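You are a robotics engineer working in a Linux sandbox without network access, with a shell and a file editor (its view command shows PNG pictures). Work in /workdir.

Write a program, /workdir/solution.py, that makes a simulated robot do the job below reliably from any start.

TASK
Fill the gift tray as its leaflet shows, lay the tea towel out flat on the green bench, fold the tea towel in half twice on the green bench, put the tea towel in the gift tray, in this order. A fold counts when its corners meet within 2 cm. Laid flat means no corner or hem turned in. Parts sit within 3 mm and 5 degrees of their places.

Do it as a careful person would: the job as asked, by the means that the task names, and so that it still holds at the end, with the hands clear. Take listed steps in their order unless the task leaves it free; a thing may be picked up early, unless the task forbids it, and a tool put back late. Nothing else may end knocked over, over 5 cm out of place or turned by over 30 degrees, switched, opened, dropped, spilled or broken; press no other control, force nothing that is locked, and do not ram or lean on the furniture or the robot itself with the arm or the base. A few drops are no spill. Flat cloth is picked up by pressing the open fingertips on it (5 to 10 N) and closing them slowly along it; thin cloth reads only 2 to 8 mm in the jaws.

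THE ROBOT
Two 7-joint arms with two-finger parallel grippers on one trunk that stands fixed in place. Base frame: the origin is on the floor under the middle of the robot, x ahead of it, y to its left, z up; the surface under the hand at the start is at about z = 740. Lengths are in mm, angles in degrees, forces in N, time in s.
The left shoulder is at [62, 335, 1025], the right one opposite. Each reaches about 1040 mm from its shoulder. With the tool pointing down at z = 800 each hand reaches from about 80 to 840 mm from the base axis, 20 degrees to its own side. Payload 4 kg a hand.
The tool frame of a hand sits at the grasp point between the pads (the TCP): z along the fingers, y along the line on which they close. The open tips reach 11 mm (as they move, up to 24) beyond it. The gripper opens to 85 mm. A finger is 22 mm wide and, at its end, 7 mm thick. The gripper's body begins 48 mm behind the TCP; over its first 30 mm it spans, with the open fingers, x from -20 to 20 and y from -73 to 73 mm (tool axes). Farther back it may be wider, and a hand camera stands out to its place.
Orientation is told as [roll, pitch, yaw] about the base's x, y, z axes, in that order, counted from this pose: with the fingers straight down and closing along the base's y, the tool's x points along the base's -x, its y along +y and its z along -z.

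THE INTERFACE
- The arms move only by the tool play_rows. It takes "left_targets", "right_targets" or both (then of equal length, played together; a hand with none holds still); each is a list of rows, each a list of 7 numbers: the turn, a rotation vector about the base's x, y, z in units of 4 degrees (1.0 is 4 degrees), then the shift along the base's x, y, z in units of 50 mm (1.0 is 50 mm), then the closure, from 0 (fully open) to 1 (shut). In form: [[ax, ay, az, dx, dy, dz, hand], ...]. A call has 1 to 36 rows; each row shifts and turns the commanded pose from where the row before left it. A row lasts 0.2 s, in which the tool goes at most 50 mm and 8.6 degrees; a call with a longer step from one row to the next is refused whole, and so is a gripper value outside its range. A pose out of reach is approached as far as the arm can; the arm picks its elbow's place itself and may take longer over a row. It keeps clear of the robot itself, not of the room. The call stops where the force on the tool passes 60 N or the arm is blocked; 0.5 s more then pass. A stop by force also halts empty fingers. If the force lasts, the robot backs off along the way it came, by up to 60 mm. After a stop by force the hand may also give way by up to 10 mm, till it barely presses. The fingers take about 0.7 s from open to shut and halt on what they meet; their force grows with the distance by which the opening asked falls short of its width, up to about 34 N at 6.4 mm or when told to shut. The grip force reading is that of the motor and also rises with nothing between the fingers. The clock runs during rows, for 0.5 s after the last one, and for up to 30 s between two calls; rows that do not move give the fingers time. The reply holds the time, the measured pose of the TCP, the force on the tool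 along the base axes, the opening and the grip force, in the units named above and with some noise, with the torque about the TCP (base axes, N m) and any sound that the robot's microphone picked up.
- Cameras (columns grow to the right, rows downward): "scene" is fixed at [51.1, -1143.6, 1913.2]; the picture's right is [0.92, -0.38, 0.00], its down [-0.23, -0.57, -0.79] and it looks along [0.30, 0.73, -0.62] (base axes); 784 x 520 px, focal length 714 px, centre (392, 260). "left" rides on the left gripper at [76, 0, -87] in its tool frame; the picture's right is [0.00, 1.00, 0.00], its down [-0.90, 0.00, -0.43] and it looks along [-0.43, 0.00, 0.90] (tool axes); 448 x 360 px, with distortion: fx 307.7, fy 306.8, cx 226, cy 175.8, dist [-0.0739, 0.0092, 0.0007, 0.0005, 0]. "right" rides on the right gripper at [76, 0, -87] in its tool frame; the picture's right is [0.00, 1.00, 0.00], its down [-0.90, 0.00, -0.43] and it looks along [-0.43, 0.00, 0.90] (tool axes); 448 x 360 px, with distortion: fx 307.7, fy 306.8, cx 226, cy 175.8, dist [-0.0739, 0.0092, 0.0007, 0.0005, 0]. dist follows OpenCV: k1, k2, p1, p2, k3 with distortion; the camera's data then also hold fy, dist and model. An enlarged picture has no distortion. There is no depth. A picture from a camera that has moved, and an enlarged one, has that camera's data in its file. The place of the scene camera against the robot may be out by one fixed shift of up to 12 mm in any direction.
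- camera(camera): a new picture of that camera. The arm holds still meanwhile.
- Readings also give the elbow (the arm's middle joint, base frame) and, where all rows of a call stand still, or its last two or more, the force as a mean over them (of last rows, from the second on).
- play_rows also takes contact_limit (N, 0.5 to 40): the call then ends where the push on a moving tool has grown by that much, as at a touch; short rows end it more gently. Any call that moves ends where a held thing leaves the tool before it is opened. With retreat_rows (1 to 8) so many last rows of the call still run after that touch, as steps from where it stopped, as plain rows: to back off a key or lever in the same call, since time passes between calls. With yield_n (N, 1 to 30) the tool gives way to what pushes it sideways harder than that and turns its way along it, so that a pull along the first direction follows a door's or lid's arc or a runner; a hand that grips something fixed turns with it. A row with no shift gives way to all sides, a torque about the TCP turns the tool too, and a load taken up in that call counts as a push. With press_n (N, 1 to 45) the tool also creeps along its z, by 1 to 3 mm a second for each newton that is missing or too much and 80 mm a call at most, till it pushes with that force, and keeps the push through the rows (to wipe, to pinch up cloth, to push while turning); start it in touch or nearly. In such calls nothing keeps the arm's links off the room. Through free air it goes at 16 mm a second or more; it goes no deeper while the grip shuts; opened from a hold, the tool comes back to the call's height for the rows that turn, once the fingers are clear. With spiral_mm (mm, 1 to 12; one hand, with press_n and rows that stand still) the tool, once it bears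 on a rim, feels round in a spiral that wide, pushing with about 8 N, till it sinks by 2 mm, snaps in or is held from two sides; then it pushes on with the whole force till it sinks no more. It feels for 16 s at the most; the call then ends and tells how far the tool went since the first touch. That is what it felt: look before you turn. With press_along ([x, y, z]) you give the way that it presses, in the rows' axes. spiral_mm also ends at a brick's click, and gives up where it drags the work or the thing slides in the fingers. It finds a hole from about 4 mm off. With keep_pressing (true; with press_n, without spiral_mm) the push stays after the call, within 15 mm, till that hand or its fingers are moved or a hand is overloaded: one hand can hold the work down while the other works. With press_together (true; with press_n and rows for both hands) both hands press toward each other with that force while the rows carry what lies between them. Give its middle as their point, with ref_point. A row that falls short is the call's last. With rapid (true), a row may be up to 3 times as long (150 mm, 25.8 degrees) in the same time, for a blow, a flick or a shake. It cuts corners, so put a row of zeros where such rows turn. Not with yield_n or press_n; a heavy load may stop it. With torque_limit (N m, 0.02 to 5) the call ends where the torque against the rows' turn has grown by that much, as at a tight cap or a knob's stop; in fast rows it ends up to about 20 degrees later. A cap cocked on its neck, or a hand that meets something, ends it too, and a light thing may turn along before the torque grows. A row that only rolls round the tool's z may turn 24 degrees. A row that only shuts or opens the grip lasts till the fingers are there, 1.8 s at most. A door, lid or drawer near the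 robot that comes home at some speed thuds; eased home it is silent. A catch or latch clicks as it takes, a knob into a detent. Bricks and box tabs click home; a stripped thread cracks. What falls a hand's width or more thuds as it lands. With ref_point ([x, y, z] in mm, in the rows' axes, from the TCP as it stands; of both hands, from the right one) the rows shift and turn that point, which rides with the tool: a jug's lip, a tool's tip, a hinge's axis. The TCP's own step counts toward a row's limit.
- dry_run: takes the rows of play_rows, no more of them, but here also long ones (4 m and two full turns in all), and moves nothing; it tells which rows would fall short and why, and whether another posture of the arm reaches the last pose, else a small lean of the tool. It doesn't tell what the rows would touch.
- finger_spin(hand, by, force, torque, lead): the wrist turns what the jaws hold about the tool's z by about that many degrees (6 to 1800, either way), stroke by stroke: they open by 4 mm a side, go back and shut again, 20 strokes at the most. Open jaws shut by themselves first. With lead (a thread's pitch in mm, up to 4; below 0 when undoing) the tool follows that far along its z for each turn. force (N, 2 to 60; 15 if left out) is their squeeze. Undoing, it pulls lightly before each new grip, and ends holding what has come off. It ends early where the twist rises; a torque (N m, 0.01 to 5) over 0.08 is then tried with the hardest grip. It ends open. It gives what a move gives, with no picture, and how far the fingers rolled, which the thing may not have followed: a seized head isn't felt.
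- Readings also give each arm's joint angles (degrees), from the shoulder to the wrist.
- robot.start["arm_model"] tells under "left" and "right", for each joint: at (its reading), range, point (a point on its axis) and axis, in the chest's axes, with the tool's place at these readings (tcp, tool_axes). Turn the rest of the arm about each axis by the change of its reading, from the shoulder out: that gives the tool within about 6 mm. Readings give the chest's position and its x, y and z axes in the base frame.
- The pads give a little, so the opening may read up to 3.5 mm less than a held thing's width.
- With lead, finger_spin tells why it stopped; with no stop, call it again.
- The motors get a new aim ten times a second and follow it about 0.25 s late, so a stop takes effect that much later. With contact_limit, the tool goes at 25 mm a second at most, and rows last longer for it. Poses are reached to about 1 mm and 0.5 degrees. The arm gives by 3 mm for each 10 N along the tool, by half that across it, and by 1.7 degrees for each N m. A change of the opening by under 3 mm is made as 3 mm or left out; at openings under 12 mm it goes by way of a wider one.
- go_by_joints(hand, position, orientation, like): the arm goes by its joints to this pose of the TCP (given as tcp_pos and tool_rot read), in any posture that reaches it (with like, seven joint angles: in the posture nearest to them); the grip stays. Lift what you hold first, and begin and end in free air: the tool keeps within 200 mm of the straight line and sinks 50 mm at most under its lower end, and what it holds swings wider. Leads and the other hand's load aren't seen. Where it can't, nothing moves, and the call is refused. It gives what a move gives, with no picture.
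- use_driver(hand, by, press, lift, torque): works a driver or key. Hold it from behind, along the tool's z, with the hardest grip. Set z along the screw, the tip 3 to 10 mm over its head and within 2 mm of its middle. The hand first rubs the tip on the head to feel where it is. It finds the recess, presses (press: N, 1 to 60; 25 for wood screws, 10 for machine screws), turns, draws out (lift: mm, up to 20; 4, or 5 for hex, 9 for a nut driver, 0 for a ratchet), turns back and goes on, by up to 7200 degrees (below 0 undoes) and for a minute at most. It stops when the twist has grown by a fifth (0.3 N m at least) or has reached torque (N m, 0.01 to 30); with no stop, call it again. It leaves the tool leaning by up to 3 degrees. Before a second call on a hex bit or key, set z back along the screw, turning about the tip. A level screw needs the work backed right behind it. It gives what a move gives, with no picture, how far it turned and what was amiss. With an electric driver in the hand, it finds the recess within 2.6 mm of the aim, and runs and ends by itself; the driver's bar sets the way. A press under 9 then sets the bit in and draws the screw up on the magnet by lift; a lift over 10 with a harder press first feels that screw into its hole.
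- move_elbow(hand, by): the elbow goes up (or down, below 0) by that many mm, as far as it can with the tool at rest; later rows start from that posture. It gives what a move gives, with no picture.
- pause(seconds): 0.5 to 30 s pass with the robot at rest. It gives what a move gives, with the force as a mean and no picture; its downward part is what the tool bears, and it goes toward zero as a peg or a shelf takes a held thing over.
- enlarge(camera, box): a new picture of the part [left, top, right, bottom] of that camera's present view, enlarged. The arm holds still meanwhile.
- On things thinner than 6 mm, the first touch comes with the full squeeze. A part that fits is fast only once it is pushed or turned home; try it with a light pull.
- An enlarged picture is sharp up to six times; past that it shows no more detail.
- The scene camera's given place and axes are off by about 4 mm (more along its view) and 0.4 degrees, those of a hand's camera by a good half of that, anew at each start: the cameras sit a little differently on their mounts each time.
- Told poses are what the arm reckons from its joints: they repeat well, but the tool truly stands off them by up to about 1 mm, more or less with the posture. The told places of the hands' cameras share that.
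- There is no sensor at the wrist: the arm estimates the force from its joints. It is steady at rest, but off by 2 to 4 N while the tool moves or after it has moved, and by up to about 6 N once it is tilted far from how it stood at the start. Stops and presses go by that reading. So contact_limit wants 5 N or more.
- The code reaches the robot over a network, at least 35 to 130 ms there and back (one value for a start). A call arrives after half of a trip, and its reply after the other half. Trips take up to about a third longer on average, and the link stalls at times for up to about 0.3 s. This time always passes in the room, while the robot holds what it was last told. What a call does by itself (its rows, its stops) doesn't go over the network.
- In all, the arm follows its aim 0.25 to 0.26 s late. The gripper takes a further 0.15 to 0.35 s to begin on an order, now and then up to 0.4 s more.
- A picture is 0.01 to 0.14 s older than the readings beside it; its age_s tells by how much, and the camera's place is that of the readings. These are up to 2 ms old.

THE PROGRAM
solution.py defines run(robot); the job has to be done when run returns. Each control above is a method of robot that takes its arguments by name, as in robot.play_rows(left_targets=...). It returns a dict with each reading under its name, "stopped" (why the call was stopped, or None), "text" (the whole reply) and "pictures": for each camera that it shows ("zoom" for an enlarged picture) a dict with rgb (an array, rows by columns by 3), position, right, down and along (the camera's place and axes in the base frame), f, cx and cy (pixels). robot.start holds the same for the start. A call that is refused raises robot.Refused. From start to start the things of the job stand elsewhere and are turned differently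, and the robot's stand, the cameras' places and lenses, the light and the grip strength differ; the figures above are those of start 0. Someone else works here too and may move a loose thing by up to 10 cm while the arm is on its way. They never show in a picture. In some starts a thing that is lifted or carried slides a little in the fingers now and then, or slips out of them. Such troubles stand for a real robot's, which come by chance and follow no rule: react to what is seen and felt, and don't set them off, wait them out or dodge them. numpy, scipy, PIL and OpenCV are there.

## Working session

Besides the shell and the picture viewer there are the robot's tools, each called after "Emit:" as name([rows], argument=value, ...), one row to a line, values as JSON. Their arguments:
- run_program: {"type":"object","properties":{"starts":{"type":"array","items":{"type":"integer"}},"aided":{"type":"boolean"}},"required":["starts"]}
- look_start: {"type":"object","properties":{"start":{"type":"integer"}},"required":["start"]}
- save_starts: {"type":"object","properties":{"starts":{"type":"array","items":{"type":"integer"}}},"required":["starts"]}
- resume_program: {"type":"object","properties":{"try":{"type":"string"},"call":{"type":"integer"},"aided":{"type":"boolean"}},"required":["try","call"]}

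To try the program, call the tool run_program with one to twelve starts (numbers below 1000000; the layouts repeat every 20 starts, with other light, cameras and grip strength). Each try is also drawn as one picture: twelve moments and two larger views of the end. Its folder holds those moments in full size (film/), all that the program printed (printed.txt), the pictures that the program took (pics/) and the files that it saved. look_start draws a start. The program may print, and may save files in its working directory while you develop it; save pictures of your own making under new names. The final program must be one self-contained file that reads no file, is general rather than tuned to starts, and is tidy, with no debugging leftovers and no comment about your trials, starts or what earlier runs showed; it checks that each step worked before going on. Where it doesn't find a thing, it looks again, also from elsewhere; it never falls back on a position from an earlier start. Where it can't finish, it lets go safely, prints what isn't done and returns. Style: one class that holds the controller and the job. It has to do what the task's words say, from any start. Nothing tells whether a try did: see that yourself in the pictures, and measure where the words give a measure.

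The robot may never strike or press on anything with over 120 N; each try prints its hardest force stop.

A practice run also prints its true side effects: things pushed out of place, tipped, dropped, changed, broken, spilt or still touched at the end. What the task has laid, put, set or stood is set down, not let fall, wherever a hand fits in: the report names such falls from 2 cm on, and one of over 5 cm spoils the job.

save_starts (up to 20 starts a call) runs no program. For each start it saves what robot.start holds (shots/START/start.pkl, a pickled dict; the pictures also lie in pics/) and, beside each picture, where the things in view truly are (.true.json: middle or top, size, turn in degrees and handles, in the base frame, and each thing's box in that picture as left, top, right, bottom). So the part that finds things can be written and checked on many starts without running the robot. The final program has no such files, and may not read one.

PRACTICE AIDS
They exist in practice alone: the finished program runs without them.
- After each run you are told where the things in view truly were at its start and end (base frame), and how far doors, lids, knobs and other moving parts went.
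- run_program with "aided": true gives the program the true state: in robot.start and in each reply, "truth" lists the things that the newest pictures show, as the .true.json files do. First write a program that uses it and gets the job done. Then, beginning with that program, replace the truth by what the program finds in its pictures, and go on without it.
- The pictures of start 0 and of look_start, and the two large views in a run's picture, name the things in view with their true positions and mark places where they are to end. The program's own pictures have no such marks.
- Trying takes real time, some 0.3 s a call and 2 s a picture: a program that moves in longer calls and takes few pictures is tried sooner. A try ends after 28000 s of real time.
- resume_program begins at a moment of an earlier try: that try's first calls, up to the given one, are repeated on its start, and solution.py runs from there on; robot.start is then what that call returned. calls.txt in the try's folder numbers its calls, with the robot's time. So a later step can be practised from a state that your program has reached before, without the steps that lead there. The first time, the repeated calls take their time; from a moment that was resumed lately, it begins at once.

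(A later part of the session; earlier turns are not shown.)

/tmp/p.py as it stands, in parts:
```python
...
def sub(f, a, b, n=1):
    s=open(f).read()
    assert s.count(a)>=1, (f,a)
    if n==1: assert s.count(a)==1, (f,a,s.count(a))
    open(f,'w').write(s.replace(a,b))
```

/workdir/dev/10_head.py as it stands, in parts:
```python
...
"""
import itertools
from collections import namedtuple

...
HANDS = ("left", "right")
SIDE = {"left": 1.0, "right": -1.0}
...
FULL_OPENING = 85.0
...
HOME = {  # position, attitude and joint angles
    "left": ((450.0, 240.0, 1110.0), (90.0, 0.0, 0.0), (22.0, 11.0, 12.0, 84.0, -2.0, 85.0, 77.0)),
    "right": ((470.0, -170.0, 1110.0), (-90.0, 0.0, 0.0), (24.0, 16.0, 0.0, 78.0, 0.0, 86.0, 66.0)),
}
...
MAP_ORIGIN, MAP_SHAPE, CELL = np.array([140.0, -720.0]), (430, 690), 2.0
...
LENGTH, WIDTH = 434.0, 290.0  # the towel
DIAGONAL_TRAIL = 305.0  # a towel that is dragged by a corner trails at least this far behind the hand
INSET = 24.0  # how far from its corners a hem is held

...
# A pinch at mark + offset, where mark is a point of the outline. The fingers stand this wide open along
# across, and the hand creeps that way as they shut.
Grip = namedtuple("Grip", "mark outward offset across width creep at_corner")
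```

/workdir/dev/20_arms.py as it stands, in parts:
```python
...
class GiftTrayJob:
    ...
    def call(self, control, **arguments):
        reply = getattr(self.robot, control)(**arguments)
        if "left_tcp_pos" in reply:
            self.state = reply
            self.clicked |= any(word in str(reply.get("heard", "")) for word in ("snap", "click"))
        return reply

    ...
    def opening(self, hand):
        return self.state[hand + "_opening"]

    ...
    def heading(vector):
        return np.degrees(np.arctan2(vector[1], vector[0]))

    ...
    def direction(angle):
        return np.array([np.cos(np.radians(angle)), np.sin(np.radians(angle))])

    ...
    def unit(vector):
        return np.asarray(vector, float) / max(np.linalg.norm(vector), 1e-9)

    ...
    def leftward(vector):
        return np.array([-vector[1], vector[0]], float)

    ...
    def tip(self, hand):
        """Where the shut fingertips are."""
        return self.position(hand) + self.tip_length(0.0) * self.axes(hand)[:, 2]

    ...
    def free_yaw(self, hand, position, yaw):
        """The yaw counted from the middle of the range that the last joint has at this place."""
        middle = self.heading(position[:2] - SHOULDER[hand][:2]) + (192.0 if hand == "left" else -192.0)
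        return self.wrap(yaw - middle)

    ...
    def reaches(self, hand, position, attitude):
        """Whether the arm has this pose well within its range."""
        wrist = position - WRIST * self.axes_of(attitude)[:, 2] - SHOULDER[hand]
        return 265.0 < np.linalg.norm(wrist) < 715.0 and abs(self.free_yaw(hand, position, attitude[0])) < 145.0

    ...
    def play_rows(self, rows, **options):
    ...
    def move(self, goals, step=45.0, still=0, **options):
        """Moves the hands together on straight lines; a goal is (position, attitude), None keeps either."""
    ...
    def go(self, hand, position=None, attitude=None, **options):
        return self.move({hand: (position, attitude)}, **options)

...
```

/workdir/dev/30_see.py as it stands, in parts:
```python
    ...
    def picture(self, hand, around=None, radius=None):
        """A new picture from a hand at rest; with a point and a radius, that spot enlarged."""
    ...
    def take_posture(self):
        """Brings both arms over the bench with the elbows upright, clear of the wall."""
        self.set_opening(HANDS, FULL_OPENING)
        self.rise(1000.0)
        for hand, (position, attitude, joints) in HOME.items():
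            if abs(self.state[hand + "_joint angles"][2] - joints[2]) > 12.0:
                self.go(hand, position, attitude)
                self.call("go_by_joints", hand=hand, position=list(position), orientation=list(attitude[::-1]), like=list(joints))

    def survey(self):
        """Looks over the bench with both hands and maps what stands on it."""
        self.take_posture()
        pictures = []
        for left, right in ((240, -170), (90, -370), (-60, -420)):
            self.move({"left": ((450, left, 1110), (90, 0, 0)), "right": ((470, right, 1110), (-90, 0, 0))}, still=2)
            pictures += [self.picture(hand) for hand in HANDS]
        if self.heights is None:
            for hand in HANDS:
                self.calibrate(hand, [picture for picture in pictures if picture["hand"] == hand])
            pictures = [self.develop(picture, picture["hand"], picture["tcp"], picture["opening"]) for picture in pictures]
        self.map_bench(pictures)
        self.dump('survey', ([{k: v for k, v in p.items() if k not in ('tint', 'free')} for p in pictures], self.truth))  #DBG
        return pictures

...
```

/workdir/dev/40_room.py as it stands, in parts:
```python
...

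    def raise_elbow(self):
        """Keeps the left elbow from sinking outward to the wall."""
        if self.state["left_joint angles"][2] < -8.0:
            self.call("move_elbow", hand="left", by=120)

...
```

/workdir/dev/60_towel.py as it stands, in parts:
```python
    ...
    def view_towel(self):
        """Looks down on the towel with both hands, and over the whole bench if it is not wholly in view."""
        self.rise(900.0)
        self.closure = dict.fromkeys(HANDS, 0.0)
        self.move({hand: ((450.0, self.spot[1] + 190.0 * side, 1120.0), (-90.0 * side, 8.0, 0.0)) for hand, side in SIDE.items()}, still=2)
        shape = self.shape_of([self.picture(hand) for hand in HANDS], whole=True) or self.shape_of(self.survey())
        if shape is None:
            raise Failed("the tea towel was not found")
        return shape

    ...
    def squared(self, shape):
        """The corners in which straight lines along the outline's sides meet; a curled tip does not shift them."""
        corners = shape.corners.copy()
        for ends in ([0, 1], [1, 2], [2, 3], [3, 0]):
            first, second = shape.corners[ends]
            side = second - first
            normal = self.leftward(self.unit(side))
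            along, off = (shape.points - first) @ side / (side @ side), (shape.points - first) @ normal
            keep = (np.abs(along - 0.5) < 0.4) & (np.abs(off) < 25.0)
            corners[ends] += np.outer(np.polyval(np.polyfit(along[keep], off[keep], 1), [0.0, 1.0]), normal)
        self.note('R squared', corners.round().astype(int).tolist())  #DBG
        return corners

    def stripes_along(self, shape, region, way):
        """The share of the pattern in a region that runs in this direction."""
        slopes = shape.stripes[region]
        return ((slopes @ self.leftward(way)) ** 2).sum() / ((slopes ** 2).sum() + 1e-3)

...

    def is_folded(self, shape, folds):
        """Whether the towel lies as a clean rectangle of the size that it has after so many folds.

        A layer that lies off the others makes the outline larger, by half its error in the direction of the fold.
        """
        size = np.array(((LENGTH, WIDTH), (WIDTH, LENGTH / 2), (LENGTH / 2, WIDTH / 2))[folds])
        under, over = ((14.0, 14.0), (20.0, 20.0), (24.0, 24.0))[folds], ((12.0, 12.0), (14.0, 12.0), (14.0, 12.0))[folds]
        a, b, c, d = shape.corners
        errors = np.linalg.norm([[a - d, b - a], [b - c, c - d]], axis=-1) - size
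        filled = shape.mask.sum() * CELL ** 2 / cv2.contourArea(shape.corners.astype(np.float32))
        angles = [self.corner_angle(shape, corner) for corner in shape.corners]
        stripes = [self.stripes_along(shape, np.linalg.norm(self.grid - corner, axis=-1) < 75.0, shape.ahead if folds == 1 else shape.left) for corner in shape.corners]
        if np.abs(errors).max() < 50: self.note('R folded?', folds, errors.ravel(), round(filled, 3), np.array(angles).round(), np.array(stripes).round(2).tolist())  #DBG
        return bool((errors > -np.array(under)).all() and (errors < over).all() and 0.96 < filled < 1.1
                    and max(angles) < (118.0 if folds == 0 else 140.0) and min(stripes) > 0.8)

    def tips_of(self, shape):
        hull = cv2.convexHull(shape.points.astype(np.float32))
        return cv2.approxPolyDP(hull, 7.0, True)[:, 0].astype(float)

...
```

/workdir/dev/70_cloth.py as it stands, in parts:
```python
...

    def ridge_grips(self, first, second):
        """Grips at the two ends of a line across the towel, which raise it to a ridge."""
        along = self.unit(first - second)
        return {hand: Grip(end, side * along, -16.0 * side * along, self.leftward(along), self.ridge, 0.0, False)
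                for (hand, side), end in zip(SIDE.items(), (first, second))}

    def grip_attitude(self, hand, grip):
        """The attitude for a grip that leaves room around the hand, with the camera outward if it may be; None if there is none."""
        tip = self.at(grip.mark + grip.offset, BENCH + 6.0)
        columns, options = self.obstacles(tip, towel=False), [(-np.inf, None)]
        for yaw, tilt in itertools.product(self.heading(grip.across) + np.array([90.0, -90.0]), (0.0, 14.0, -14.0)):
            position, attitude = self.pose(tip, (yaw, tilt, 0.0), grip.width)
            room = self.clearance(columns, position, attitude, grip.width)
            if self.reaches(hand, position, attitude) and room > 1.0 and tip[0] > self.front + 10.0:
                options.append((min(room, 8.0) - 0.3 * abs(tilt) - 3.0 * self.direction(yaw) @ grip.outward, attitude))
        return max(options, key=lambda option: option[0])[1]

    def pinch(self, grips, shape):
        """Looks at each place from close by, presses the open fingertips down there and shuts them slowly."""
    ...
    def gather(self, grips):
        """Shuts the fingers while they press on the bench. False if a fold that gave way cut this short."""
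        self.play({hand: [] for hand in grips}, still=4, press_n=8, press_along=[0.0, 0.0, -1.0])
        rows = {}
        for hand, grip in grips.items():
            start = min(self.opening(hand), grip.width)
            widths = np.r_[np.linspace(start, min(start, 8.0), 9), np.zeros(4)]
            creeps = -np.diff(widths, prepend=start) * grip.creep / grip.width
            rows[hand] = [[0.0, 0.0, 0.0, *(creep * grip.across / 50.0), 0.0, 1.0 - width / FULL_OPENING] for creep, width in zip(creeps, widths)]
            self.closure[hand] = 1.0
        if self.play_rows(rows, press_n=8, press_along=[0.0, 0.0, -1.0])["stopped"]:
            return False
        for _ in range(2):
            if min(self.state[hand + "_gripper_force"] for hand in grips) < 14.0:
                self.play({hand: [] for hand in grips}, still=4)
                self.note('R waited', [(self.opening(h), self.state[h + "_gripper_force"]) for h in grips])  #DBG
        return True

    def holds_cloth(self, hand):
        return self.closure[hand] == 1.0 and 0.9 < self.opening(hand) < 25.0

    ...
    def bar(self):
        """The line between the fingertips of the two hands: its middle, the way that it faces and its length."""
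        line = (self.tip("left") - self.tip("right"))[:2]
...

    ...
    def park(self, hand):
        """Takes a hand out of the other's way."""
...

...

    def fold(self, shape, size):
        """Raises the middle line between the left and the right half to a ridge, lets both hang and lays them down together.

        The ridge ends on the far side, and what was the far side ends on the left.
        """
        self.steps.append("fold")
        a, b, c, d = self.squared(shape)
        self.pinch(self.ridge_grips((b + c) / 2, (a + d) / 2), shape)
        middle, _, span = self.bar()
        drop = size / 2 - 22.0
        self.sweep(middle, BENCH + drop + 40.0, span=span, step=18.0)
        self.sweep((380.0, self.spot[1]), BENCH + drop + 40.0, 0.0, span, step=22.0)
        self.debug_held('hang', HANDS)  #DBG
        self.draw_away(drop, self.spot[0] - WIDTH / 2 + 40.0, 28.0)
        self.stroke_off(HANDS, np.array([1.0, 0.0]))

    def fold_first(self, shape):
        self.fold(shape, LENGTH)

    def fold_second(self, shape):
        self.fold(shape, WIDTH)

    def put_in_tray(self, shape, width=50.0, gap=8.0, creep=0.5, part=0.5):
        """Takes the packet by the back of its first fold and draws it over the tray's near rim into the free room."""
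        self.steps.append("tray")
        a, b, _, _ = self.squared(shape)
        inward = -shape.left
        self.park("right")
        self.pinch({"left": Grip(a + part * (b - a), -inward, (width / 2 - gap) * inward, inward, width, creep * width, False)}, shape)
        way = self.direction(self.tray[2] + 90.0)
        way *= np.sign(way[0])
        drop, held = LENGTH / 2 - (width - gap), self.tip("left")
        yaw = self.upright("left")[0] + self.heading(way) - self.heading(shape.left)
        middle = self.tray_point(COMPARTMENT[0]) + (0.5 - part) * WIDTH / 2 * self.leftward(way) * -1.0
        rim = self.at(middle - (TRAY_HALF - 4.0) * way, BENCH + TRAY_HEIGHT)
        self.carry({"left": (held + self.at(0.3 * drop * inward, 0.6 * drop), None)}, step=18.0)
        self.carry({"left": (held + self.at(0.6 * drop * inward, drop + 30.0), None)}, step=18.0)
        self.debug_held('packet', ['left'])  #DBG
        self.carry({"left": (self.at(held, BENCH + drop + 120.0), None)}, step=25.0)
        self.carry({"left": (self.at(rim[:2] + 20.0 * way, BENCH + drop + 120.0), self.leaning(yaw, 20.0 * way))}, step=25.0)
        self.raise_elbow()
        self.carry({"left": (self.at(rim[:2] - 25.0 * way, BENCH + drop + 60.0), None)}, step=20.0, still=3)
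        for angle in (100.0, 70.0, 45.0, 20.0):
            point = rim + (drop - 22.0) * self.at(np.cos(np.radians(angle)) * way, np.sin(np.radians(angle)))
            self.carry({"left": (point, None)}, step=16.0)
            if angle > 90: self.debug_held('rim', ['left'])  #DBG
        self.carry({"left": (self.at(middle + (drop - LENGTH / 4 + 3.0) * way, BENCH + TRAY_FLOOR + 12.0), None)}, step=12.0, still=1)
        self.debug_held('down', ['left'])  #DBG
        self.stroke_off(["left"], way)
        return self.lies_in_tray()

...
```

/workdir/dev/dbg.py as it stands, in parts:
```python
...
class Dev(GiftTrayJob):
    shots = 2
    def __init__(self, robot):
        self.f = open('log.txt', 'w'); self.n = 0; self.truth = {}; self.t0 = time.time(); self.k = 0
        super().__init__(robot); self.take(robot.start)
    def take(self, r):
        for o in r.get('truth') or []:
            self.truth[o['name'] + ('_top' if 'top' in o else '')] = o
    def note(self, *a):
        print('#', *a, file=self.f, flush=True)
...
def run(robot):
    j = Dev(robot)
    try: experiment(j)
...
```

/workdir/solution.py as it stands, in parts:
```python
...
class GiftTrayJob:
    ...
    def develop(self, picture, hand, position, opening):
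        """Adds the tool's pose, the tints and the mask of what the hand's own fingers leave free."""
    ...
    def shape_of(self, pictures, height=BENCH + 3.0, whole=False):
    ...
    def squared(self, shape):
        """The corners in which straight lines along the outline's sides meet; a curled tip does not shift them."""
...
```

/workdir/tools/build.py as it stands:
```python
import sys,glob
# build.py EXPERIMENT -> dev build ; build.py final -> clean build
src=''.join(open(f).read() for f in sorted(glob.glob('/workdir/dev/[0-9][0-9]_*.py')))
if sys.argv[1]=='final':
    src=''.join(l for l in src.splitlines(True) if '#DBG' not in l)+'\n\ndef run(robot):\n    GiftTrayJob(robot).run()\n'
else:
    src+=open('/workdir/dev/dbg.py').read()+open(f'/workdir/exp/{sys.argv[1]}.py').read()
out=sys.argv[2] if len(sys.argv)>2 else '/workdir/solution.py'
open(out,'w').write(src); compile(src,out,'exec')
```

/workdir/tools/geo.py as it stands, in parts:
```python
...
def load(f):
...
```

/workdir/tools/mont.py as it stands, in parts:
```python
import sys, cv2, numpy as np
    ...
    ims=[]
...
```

```bash
cd /workdir; grep -n -m3 -B12 'REFUSED' runs/054_start2/log.txt | cut -c1-330 | head -40; echo; grep -n -e 'jar' -e 'left the' -e 'thud' runs/054_start0/log.txt | cut -c1-220 | head -40
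```

```text
252-[167 t201]  L p[328.1 238.5 824.8] a[90 0 0] F[-1.3 -0.7 -0.9] o51.5 g0.0 j3=-5 j7=66 ey=298 
253-[168 t202]  L p[328.1 238.5 824.3] a[90 0 0] F[-1.7 -0.5 -1.3] o51.5 g0.1 j3=-5 j7=66 ey=298 
254-# saved 033_ring
255-# placed votive [0.1 0.  0. ] 1.0 clicked False
256-# TRUE votive [329.0, 239.0, 773.0] [748.0, 798.0] tilt 0 yaw 133.0
257-# R zone (np.float64(-468.0), np.float64(182.0)) [ 450. -196.] (np.float64(11.4), np.float64(-196.0))
258-[170 t209]  L p[328.3 238.5 900.2] a[90 0 0] F[-1.8 -0.4 -0.3] o51.5 g0.1 j3=-7 j7=69 ey=321 
259-[171 t215]  L p[449.5 -5.1 1120.7] a[-90 8 0] F[-1.3 0.3 -0.3] o85.2 g0.1 j3=14 j7=-128 ey=156 R p[449.3 -387.0 1119.2] a[90 8 0] F[-0.1 0.0 -1.4] o85.2 g0.0 j3=26 j7=-83 ey=-310 
260-# saved 034_shape
261-# R view TRUE [[499,-80,760],[477,-181,741],[275,-191,741],[400,-77,741]] open 0.22 top 806 d [105,169,101,202,251,129]
262-[174 t216]  L p[449.5 -5.0 1120.6] a[-90 8 0] F[-1.2 0.3 -0.3] o85.2 g0.1 j3=14 j7=-128 ey=156 R p[449.3 -387.0 1119.2] a[90 8 0] F[-0.1 -0.1 -1.4] o85.2 g0.1 j3=26 j7=-83 ey=-310 
263-[175 t222]  R p[470.5 -170.2 1109.4] a[-90 0 0] F[-0.5 -0.5 0.2] o85.2 g0.0 j3=-2 j7=68 ey=-292 
264:# REFUSED go_by_joints it found no way there; nothing moved
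265-# R TROUBLE 175 it found no way there; nothing moved
266-[176 t227]  L p[449.9 -5.5 1120.7] a[-90 8 0] F[-1.4 0.2 -1.4] o85.2 g0.1 j3=14 j7=-128 ey=155 R p[449.3 -387.1 1120.8] a[90 8 0] F[-0.2 0.4 0.4] o85.2 g0.0 j3=29 j7=-83 ey=-307 
267-# saved 035_shape
268-# R view TRUE [[499,-80,760],[477,-181,741],[275,-191,741],[400,-77,741]] open 0.22 top 806 d [105,169,101,202,251,129]
269-[179 t229]  L p[449.9 -5.5 1120.8] a[-90 8 0] F[-1.4 0.1 -1.5] o85.2 g0.0 j3=14 j7=-128 ey=155 R p[449.3 -387.0 1120.9] a[90 8 0] F[-0.1 0.4 0.3] o85.2 g0.0 j3=29 j7=-83 ey=-307 
270-[180 t234]  R p[470.2 -170.6 1110.0] a[-90 0 0] F[1.1 -0.7 0.0] o85.2 g0.0 j3=-3 j7=68 ey=-293 
271:# REFUSED go_by_joints it found no way there; nothing moved
272-# R TROUBLE 180 it found no way there; nothing moved
273-[181 t240]  L p[449.9 -5.6 1120.7] a[-90 8 0] F[-0.5 0.1 -0.8] o85.2 g0.0 j3=14 j7=-129 ey=153 R p[449.6 -387.3 1119.0] a[90 8 0] F[0.3 -0.7 -1.8] o85.2 g0.0 j3=28 j7=-82 ey=-307 
274-# saved 036_shape
275-# R view TRUE [[499,-80,760],[477,-181,741],[275,-191,741],[400,-77,741]] open 0.22 top 806 d [105,169,101,202,251,129]
276-[184 t241]  L p[449.9 -5.6 1120.7] a[-90 8 0] F[-0.7 0.1 -0.8] o85.2 g0.1 j3=14 j7=-129 ey=153 R p[449.6 -387.3 1119.1] a[90 8 0] F[0.4 -0.8 -1.7] o85.2 g0.1 j3=28 j7=-82 ey=-308 
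277-[185 t246]  R p[470.7 -170.6 1110.0] a[-90 0 0] F[0.2 0.0 0.2] o85.2 g0.1 j3=-3 j7=68 ey=-294 
278:# REFUSED go_by_joints it found no way there; nothing moved

15:# spot jar [[0.03, 390.0, 178.0], [0.4, 508.0, -66.0], [0.85, 356.0, 88.0], [0.0, 544.0, -322.0], [0.72, 356.0, 88.0], [0.0, 434.0, -326.0]]
18:# stock [436. 370. 268.] {'tin': array([600., 110., 782.]), 'lid': array([488., 140., 752.]), 'jar': array([356.,  88., 798.]), 'cork': array([392., 174., 762.]), 'votive': array([308., 178., 780.])}
108:# plan jar [(np.float64(16.8), array([90.,  0.,  0.]), array([90.,  0.,  0.]))]
113:# spot jar [[0.8, 356.0, 88.0]]
115:# over jar [355.1  88.9 798. ] 1.0
116:# TRUE jar [356.0, 89.0, 769.0] [740.0, 798.0] tilt 0 yaw 130.0
119:# near jar [355.5  89.1 798. ] 0.8888888888888888
126:# sag jar [0.3 1.8] 0.7407407407407408
127:# TRUE jar [355.0, 89.0, 769.0] [740.0, 798.0] tilt 0 yaw 130.0
131:[88 t110]  L p[355.1 98.4 848.7] a[90 0 0] F[-0.5 -0.9 -1.2] o15.2 g1.4 j3=-3 j7=50 ey=230 stopped in row 1 (left hand): the held thing left the tool; the commanded pose is now the measured one
144:# spot jar [[0.03, 392.0, 178.0], [0.39, 498.0, -66.0], [0.29, 542.0, 10.0], [0.0, 374.0, -276.0], [0.47, 366.0, -142.0], [0.0, 480.0, -324.0]]
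147:# stock [436. 370. 268.] {'tin': array([513.6, 270.2, 790. ]), 'lid': array([513.6, 270.2, 793. ]), 'jar': array([ 366., -142.,  798.]), 'cork': array([392., 174., 762.]), 'votive': array([308., 178., 780.])}
148:# plan jar [(np.float64(5.155280866622925), array([60.,  0.,  0.]), array([90.,  0.,  0.])), (np.float64(4.304009456634522), array([60., -8.,  0.]), array([90., -8.,  0.])), (np.float64(3.7790301227569585), array([ 6
152:# spot jar [[0.31, 354.0, -150.0]]
154:# over jar [ 358.9 -147.1  798. ] 0.7222222222222222
155:# TRUE jar [395.0, 104.0, 757.0] [734.0, 780.0] tilt 90 yaw 108.0
158:# near jar [ 355.8 -149.4  798. ] 0.5555555555555556
159:# plan jar [(np.float64(8.79334610939026), array([60.,  0.,  0.]), array([90.,  0.,  0.])), (np.float64(7.926677913665772), array([60., -8.,  0.]), array([90., -8.,  0.])), (np.float64(7.430995693206787), array([ 60.
164:# spot jar [[0.28, 354.0, -152.0]]
174:# spot jar [[0.03, 392.0, 180.0], [0.38, 510.0, -66.0], [0.3, 542.0, 10.0], [0.0, 554.0, -362.0], [0.47, 366.0, -142.0], [0.0, 428.0, -298.0]]
177:# stock [436. 370. 268.] {'tin': array([513.6, 270.2, 790. ]), 'lid': array([513.6, 270.2, 793. ]), 'jar': array([ 366., -142.,  798.]), 'cork': array([392., 174., 762.]), 'votive': array([308., 178., 780.])}
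178:# plan jar [(np.float64(5.155280866622925), array([60.,  0.,  0.]), array([90.,  0.,  0.])), (np.float64(4.304009456634522), array([60., -8.,  0.]), array([90., -8.,  0.])), (np.float64(3.7790301227569585), array([ 6
182:# spot jar [[0.32, 354.0, -150.0]]
184:# over jar [ 357.6 -147.6  798. ] 0.7222222222222222
185:# TRUE jar [395.0, 104.0, 757.0] [734.0, 780.0] tilt 90 yaw 108.0
188:# near jar [ 355.8 -151.4  798. ] 0.7222222222222222
197:# plan jar [(np.float64(9.758718700408936), array([50.,  0.,  0.]), array([90.,  0.,  0.])), (np.float64(8.60300142288208), array([60., -8.,  0.]), array([90., -8.,  0.])), (np.float64(8.089344921112062), array([ 60.
202:# spot jar [[0.28, 352.0, -150.0]]
212:# spot jar [[0.04, 390.0, 178.0], [0.39, 498.0, -68.0], [0.31, 542.0, 10.0], [0.0, 462.0, -334.0], [0.47, 366.0, -142.0], [0.0, 392.0, -334.0]]
215:# stock [436. 370. 268.] {'tin': array([513.6, 270.2, 790. ]), 'lid': array([513.6, 270.2, 793. ]), 'jar': array([ 366., -142.,  798.]), 'cork': array([392., 174., 762.]), 'votive': array([308., 178., 780.])}
216:# plan jar [(np.float64(5.155280866622925), array([60.,  0.,  0.]), array([90.,  0.,  0.])), (np.float64(4.304009456634522), array([60., -8.,  0.]), array([90., -8.,  0.])), (np.float64(3.7790301227569585), array([ 6
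220:# spot jar [[0.31, 354.0, -150.0]]
222:# over jar [ 358.9 -146.9  798. ] 0.7222222222222222
223:# TRUE jar [395.0, 104.0, 757.0] [734.0, 780.0] tilt 90 yaw 108.0
226:# near jar [ 355.9 -152.2  798. ] 0.6666666666666666
227:# plan jar [(np.float64(8.587152757644654), array([60.,  0.,  0.]), array([90.,  0.,  0.])), (np.float64(7.732855911254884), array([60., -8.,  0.]), array([90., -8.,  0.])), (np.float64(7.247216167449952), array([ 60
232:# spot jar [[0.28, 354.0, -152.0]]
242:# spot jar [[0.02, 392.0, 180.0], [0.39, 498.0, -68.0], [0.29, 396.0, -6.0], [0.0, 206.0, -686.0], [0.47, 366.0, -142.0], [0.0, 282.0, -294.0]]
245:# stock [436. 370. 268.] {'tin': array([513.6, 270.2, 790. ]), 'lid': array([513.6, 270.2, 793. ]), 'jar': array([ 366., -142.,  798.]), 'cork': array([392., 174., 762.]), 'votive': array([308., 178., 780.])}
246:# plan jar [(np.float64(5.663573589324951), array([60.,  0.,  0.]), array([90.,  0.,  0.])), (np.float64(4.8042266559600835), array([60., -8.,  0.]), array([90., -8.,  0.])), (np.float64(4.281288757324219), array([ 6
```

```bash
cd /workdir; cat tools/off.py; cat > /tmp/flat.py <<'EOF'
import sys,glob,pickle
sys.path.insert(0,'tools')
import numpy as np, runpy
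g=runpy.run_path('solution.py')
J=g['GiftTrayJob']
class R: start=pickle.load(open('shots/0/start.pkl','rb'))
class O(J):
    def note(s,*a): pass
    def debug_shape(s,*a): pass
np.set_printoptions(precision=0,suppress=True,linewidth=250)
for f in sorted(glob.glob('runs/*/*_shape.pkl')):
    try: pics,truth,me,bt=pickle.load(open(f,'rb'))
    except Exception as e: continue
    t=truth.get('tea towel')
    if not t or len(pics)!=2: continue
    c=np.array(t['own_corners']); d=[np.linalg.norm(c[a]-c[b]) for a,b in ((0,1),(3,2),(0,3),(1,2))]
    op=t['lies_open']
    if not(op>0.85 or (0.45<op<0.56 and min(d)<40) or max(d)<40): continue
    j=O(R); j.mount_error=me; j.bench_tint=bt
    ps=[j.develop(p,p['hand'],p['tcp'],p['opening']) for p in pics]
    s=j.shape_of(ps)
    try: q=j.squared(s)
    except Exception as e: print(f,'x'); continue
    a,b,cc,dd=q
    L=np.linalg.norm([[a-dd,b-a],[b-cc,cc-dd]],axis=-1).ravel()
    import cv2
    print(f[5:-10],op,'top',round(t['top_z']),'true',np.array(d),'z',c[:,2]-740,'sq',L,'gap',np.linalg.norm(q-s.corners,axis=1),'fill',round(s.mask.sum()*4/cv2.contourArea(q.astype(np.float32)),3))
EOF
python3 /tmp/flat.py
```

```text
import sys,os,pickle,subprocess,importlib.util,numpy as np,cv2
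sys.path.insert(0,'/workdir/tools')
subprocess.check_call(['python3','/workdir/tools/build.py','none','/tmp/sol_dev.py'])
sp=importlib.util.spec_from_file_location('S','/tmp/sol_dev.py'); S=importlib.util.module_from_spec(sp); sys.modules['S']=S; sp.loader.exec_module(S)
import mont
class Stub:
    start=pickle.load(open('/workdir/shots/0/start.pkl','rb'))
def job(verbose=True):
    cwd=os.getcwd(); os.makedirs('/tmp/off',exist_ok=True); os.chdir('/tmp/off'); j=S.Dev(Stub()); os.chdir(cwd)
    j.note=print if verbose else (lambda *a:None); j.ims=[]; j.show=lambda n,im: j.ims.append(np.clip(im,0,255).astype(np.uint8)); j.dump=lambda *a:None
    return j
def dev(j,p): return j.develop(dict(p),p['hand'],p['tcp'],p['opening'])
def rgb(t):
    g=np.exp(t[...,2]+5.0); return np.clip(np.dstack([g*np.exp(t[...,0]-.23),g,g*np.exp(t[...,1]-.21)]),0,255).astype(np.uint8)
def save(ims,cols,size=None,f='/workdir/view/a.png'): cv2.imwrite(f,mont.montage([np.ascontiguousarray(i[:,:,::-1]) for i in ims],cols,size))
054_start1/048 0.87 top 756 true [227. 235. 433. 419.] z [ 1.  7. 16.  2.] sq [433. 248. 422. 251.] gap [ 8. 13.  8.  5.] fill 1.017
054_start1/060 0.87 top 756 true [220. 238. 429. 428.] z [3. 3. 4. 8.] sq [430. 253. 429. 244.] gap [5. 9. 6. 4.] fill 1.015
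054_start12/057 0.93 top 751 true [252. 257. 428. 436.] z [ 1.  1.  1. 11.] sq [434. 271. 425. 266.] gap [3. 4. 0. 3.] fill 1.012
054_start3/071 0.89 top 768 true [289. 277. 381. 373.] z [ 1.  5. 28. 15.] sq [401. 290. 389. 287.] gap [5. 8. 4. 4.] fill 1.011
054_start3/078 0.9 top 763 true [284. 276. 367. 362.] z [11.  3.  1.  1.] sq [398. 289. 385. 288.] gap [19.  3.  3.  2.] fill 1.006
054_start3/085 0.93 top 760 true [293. 279. 367. 376.] z [10.  2. 18.  7.] sq [398. 289. 397. 295.] gap [6. 7. 1. 8.] fill 1.013
054_start3/086 0.93 top 760 true [293. 279. 367. 376.] z [10.  2. 18.  7.] sq [398. 289. 396. 296.] gap [6. 6. 1. 7.] fill 1.013
054_start9/052 0.91 top 767 true [277. 233. 429. 411.] z [ 2. 14.  5.  6.] sq [424. 254. 397. 297.] gap [14. 28. 11. 12.] fill 1.007
054_start9/064 0.97 top 755 true [247. 289. 428. 382.] z [ 1.  1.  6. 11.] sq [428. 286. 434. 289.] gap [ 5.  5. 54.  4.] fill 0.98
055_start7/002 0.98 top 750 true [283. 289. 431. 425.] z [1. 7. 1. 1.] sq [431. 288. 435. 289.] gap [7. 7. 2. 3.] fill 1.007
055_start7/009 0.51 top 758 true [ 20.  12. 435. 421.] z [10. 11.  3.  1.] sq [441. 146. 436. 146.] gap [ 8.  3.  3. 10.] fill 1.011
056_start7/002 0.98 top 750 true [283. 289. 431. 425.] z [1. 7. 1. 1.] sq [431. 288. 436. 288.] gap [6. 7. 3. 3.] fill 1.007
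056_start7/005 0.51 top 756 true [ 16.   9. 434. 423.] z [13.  8.  5.  3.] sq [438. 147. 434. 146.] gap [8. 4. 4. 8.] fill 1.013
057_start7/002 0.98 top 750 true [283. 289. 431. 425.] z [1. 7. 1. 1.] sq [431. 288. 436. 288.] gap [7. 7. 3. 3.] fill 1.007
057_start7/009 0.53 top 751 true [292. 294.   8.  12.] z [1. 8. 1. 1.] sq [306. 216. 301. 212.] gap [10.  3.  4.  2.] fill 1.012
057_start7/016 0.27 top 770 true [29.  8.  7. 29.] z [3. 1. 1. 3.] sq [155. 212. 146. 229.] gap [ 4. 11. 14. 11.] fill 1.0
058_start7/002 0.98 top 750 true [283. 289. 431. 425.] z [1. 7. 1. 1.] sq [431. 288. 436. 288.] gap [6. 7. 3. 3.] fill 1.007
059_start7/002 0.98 top 750 true [283. 289. 431. 425.] z [1. 7. 1. 1.] sq [431. 288. 436. 288.] gap [6. 7. 3. 3.] fill 1.007
059_start7/007 0.52 top 751 true [293. 294.   7.   9.] z [1. 9. 6. 1.] sq [305. 215. 299. 211.] gap [6. 2. 4. 2.] fill 1.014
```

```bash
cd /workdir; cat exp/all.py; cat > /tmp/e.py <<'EOF'
exec(open('/tmp/p.py').read())
sub('dev/40_room.py','''    def raise_elbow(''','''    def raise_elbow(''') if False else None
sub('dev/30_see.py','''        for hand, (position, attitude, joints) in HOME.items():
            if abs(self.state[hand + "_joint angles"][2] - joints[2]) > 12.0:
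                self.go(hand, position, attitude)
                self.call("go_by_joints", hand=hand, position=list(position), orientation=list(attitude[::-1]), like=list(joints))
''','''        self.move({hand: home[:2] for hand, home in HOME.items()})
        for hand, (position, attitude, joints) in HOME.items():
            if abs(self.state[hand + "_joint angles"][2] - joints[2]) > 12.0:
                with contextlib.suppress(self.robot.Refused):
                    self.call("go_by_joints", hand=hand, position=list(position), orientation=list(attitude[::-1]), like=list(joints))
''')
sub('dev/10_head.py','import itertools\n','import contextlib\nimport itertools\n')
sub('dev/10_head.py','''# across, and the hand creeps that way as they shut.
Grip = namedtuple("Grip", "mark outward offset across width creep at_corner")''','''# across, and the hand creeps that way as they shut. The hand must be free to make this turn afterwards.
Grip = namedtuple("Grip", "mark outward offset across width creep at_corner turn", defaults=(0.0,))''')
sub('dev/10_head.py','        self.ridge = 62.0\n','        self.press = 8\n        self.style = 0\n')
sub('dev/60_towel.py','''        self.move({hand: ((450.0, self.spot[1] + 190.0 * side, 1120.0), (-90.0 * side, 8.0, 0.0)) for hand, side in SIDE.items()}, still=2)
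        shape = self.shape_of([self.picture(hand) for hand in HANDS], whole=True) or self.shape_of(self.survey())
        if shape is None:
''','''        pictures = []
        for x, apart in ((450.0, 190.0), (370.0, 260.0)):
            self.move({hand: ((x, self.spot[1] + apart * side, 1120.0), (-90.0 * side, 8.0, 0.0)) for hand, side in SIDE.items()}, still=2)
            pictures += [self.picture(hand) for hand in HANDS]
            shape = self.shape_of(pictures, whole=True)
            if shape is not None:
                return shape
        shape = self.shape_of(pictures + self.survey())
        if shape is None:
''')
s=open('dev/60_towel.py').read()
a=s.index('    def is_folded('); b=s.index('    def tips_of(')
s=s[:a]+'''    def is_folded(self, shape, folds):
        """Whether the towel lies as a clean rectangle of the size that it has after so many folds.

        A turned hem makes the outline smaller, a layer that lies off the others makes it larger.
        """
        least, most, blunt = OUTLINES[folds]
        a, b, c, d = shape.corners
        if np.abs(np.linalg.norm([[a - d, b - a], [b - c, c - d]], axis=-1) - least).max() > 70.0:
            return False
        a, b, c, d = corners = self.squared(shape)
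        sides = np.linalg.norm([[a - d, b - a], [b - c, c - d]], axis=-1)
        gaps = np.linalg.norm(corners - shape.corners, axis=1)
        filled = shape.mask.sum() * CELL ** 2 / cv2.contourArea(corners.astype(np.float32))
        way = shape.ahead if folds == 1 else shape.left
        stripes = [self.stripes_along(shape, np.linalg.norm(self.grid - corner, axis=-1) < 75.0, way) for corner in corners]
        self.note('R folded?', folds, sides.ravel().round(), 'gaps', gaps.round(), round(filled, 3), np.array(stripes).round(2).tolist())  #DBG
        return bool((sides > least).all() and (sides < most).all() and gaps.max() < blunt and 0.96 < filled < 1.05 and min(stripes) > 0.8)

'''+s[b:]
s=s.replace("        self.note('R squared', corners.round().astype(int).tolist())  #DBG\n","")
s=s.replace("""            corners[ends] += np.outer(""","""            if keep.sum() > 10:
                corners[ends] += np.outer(""")
open('dev/60_towel.py','w').write(s)
sub('dev/10_head.py','''INSET = 24.0''','''# The towel's outline after 0, 1 and 2 folds: its least and its greatest size across and along x, and how blunt a corner may be.
OUTLINES = (((423.0, 280.0), (446.0, 301.0), 13.0), ((281.0, 204.0), (311.0, 226.0), 15.0), ((200.0, 118.0), (238.0, 162.0), 26.0))
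INSET = 24.0''')
sub('dev/70_cloth.py','''    def ridge_grips(self, first, second):
        """Grips at the two ends of a line across the towel, which raise it to a ridge."""
        along = self.unit(first - second)
        return {hand: Grip(end, side * along, -16.0 * side * along, self.leftward(along), self.ridge, 0.0, False)
                for (hand, side), end in zip(SIDE.items(), (first, second))}
''','''    def ridge_grip(self, point, inward, turn):
        """A grip on top of the cloth near its edge, which raises a ridge that runs inward."""
        return Grip(point, -inward, 16.0 * inward, self.leftward(inward), 62.0, 0.0, False, turn)

    def edge_grip(self, point, inward, turn, width=44.0):
        """A grip in which one finger pins all layers down while the other scoops their edge up against it."""
        return Grip(point, -inward, (width / 2 - 8.0) * inward, inward, width, width / 2, False, turn)
''')
sub('dev/70_cloth.py','''            if self.reaches(hand, position, attitude) and room > 1.0 and tip[0] > self.front + 10.0:
''','''            free = abs(self.free_yaw(hand, position, yaw) + grip.turn) < 160.0
            if free and self.reaches(hand, position, attitude) and room > 1.0 and tip[0] > self.front + 10.0:
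''')
s=open('dev/70_cloth.py').read()
a=s.index('        if self.play_rows(rows, press_n=8'); b=s.index('    def holds_cloth(')
s=s[:a]+'''        if self.play_rows(rows, press_n=self.press, press_along=[0.0, 0.0, -1.0])["stopped"]:
            return False
        for _ in range(3):
            loose = [hand for hand in grips if self.state[hand + "_gripper_force"] < 9.0 and self.opening(hand) > 3.5]
            if loose:
                before = [(self.opening(h), self.state[h + "_gripper_force"]) for h in loose]  #DBG
                self.play_rows({hand: [[0.0] * 6 + [1.0 - (self.opening(hand) + 4.0) / FULL_OPENING]] + [[0.0] * 6 + [1.0]] * 4 for hand in loose})
                self.note('R again', before, [(self.opening(h), self.state[h + "_gripper_force"]) for h in loose])  #DBG
        return True

'''+s[b:]
s=s.replace("still=4, press_n=8, press_along","still=4, press_n=self.press, press_along")
a=s.index('    def fold(self'); b=s.index('        middle, _, span = self.bar()\n        drop = size')
s=s[:a]+'''    def fold(self, shape, grips, size):
        """Lifts the middle line between the left and the right half, lets both hang and lays them down together.

        That line ends on the far side, and what was the far side ends on the left.
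        """
        self.steps.append("fold")
        self.pinch(grips, shape)
        self.press = 8  #DBG
'''+s[b:]
a=s.index('    def fold_first('); b=s.index('        way = self.direction(self.tray[2] + 90.0)')
s=s[:a]+'''    def fold_first(self, shape):
        a, b, c, d = self.squared(shape)
        self.fold(shape, {"left": self.ridge_grip((b + c) / 2, -shape.ahead, 90.0), "right": self.ridge_grip((a + d) / 2, shape.ahead, 90.0)}, LENGTH)

    def fold_second(self, shape):
        a, b, c, d = self.squared(shape)
        grips = {"left": self.ridge_grip((b + c) / 2, -shape.ahead, 90.0), "right": self.ridge_grip((a + d) / 2, shape.ahead, 90.0)}
        if self.style < 2:
            grips["right"] = self.edge_grip((a + d) / 2 + 6.0 * shape.left, shape.ahead, 90.0)
        if self.style == 0:
            grips["left"] = self.edge_grip((b + c) / 2 + 6.0 * shape.left, -shape.ahead, 90.0)
        if self.style == 2:
            self.press = 16
        self.fold(shape, grips, WIDTH)

    def put_in_tray(self, shape):
        """Takes the packet by the back of its first fold and draws it over the tray's near rim into the free room."""
        self.steps.append("tray")
        a, b, _, _ = self.squared(shape)
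        inward, width, gap = -shape.left, 54.0, 8.0
        self.park("right")
        self.pinch({"left": self.edge_grip((a + b) / 2, inward, -120.0, width)}, shape)
'''+s[b:]
s=s.replace(" + (0.5 - part) * WIDTH / 2 * self.leftward(way) * -1.0","")
open('dev/70_cloth.py','w').write(s)
EOF
python3 /tmp/e.py; grep -n "def free_yaw" -A4 dev/20_arms.py
```

```text
def experiment(j):
    real=j.view_towel; n=[0]
    class Stop(Exception): pass
    def view():
        n[0]+=1
        if n[0]>7: raise Stop()
        return real()
    j.view_towel=view
    j.run()
100:    def free_yaw(self, hand, position, yaw):
101-        """The yaw counted from the middle of the range that the last joint has at this place."""
102-        middle = self.heading(position[:2] - SHOULDER[hand][:2]) + (192.0 if hand == "left" else -192.0)
103-        return self.wrap(yaw - middle)
104-Traceback (most recent call last):
  File "/tmp/e.py", line 17, in <module>
    sub('dev/10_head.py','        self.ridge = 62.0\n','        self.press = 8\n        self.style = 0\n')
    ~~~^^^^^^^^^^^^^^^^^^^^^^^^^^^^^^^^^^^^^^^^^^^^^^^^^^^^^^^^^^^^^^^^^^^^^^^^^^^^^^^^^^^^^^^^^^^^^^^^^^^
  File "<string>", line 4, in sub
AssertionError: ('dev/10_head.py', '        self.ridge = 62.0\n')
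```

```bash
cd /workdir; grep -n ridge dev/10_head.py; python3 - <<'EOF'
s=open('/tmp/e.py').read()
a=s.index("sub('dev/40_room.py'"); b=s.index("sub('dev/10_head.py','        self.ridge")
s=s[:a]+s[b:]
s=s.replace("sub('dev/10_head.py','        self.ridge = 62.0\\n','        self.press = 8\\n        self.style = 0\\n')","")
s=s.replace("-shape.ahead, 90.0)","-shape.ahead, turn)").replace(" shape.ahead, 90.0)"," shape.ahead, turn)")
s=s.replace("""        a, b, c, d = self.squared(shape)
        self.fold(""","""        (a, b, c, d), turn = self.squared(shape), 110.0 - self.heading(shape.ahead)
        self.fold(""").replace("""        a, b, c, d = self.squared(shape)
        grips =""","""        (a, b, c, d), turn = self.squared(shape), 110.0 - self.heading(shape.ahead)
        grips =""")
open('/tmp/e2.py','w').write(s)
EOF
python3 /tmp/e2.py; grep -n "self.spot = None" -r dev
```

```text
dev/20_arms.py:24:        self.spot = None
```

```bash
cd /workdir; sed -i 's/^    shots = 2$/    shots = 1; press = 8; style = 0/' dev/dbg.py; cat > exp/all.py <<'EOF'
def experiment(j):
    j.style=j.variant()%3; j.note('R style',j.style)
    real=j.view_towel; n=[0]
    class Stop(Exception): pass
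    def view():
        n[0]+=1
        shape=real()
        if n[0]>9 or j.steps[-1:]==['tray'] or (j.steps[-2:]==['fold','fold'] and not j.is_folded(shape,2) and j.put_in_tray(shape) is not None): raise Stop()
        return shape
    j.view_towel=view
    j.run()
EOF
rm -rf tmp_v/*; python3 tools/build.py all; python3 tools/check.py | grep -v 'unused local'
```

```text
undefined attrs {'shots'}
unused methods {'iron'}
unused attrs {'refind'}
unused globals {'json'}
```

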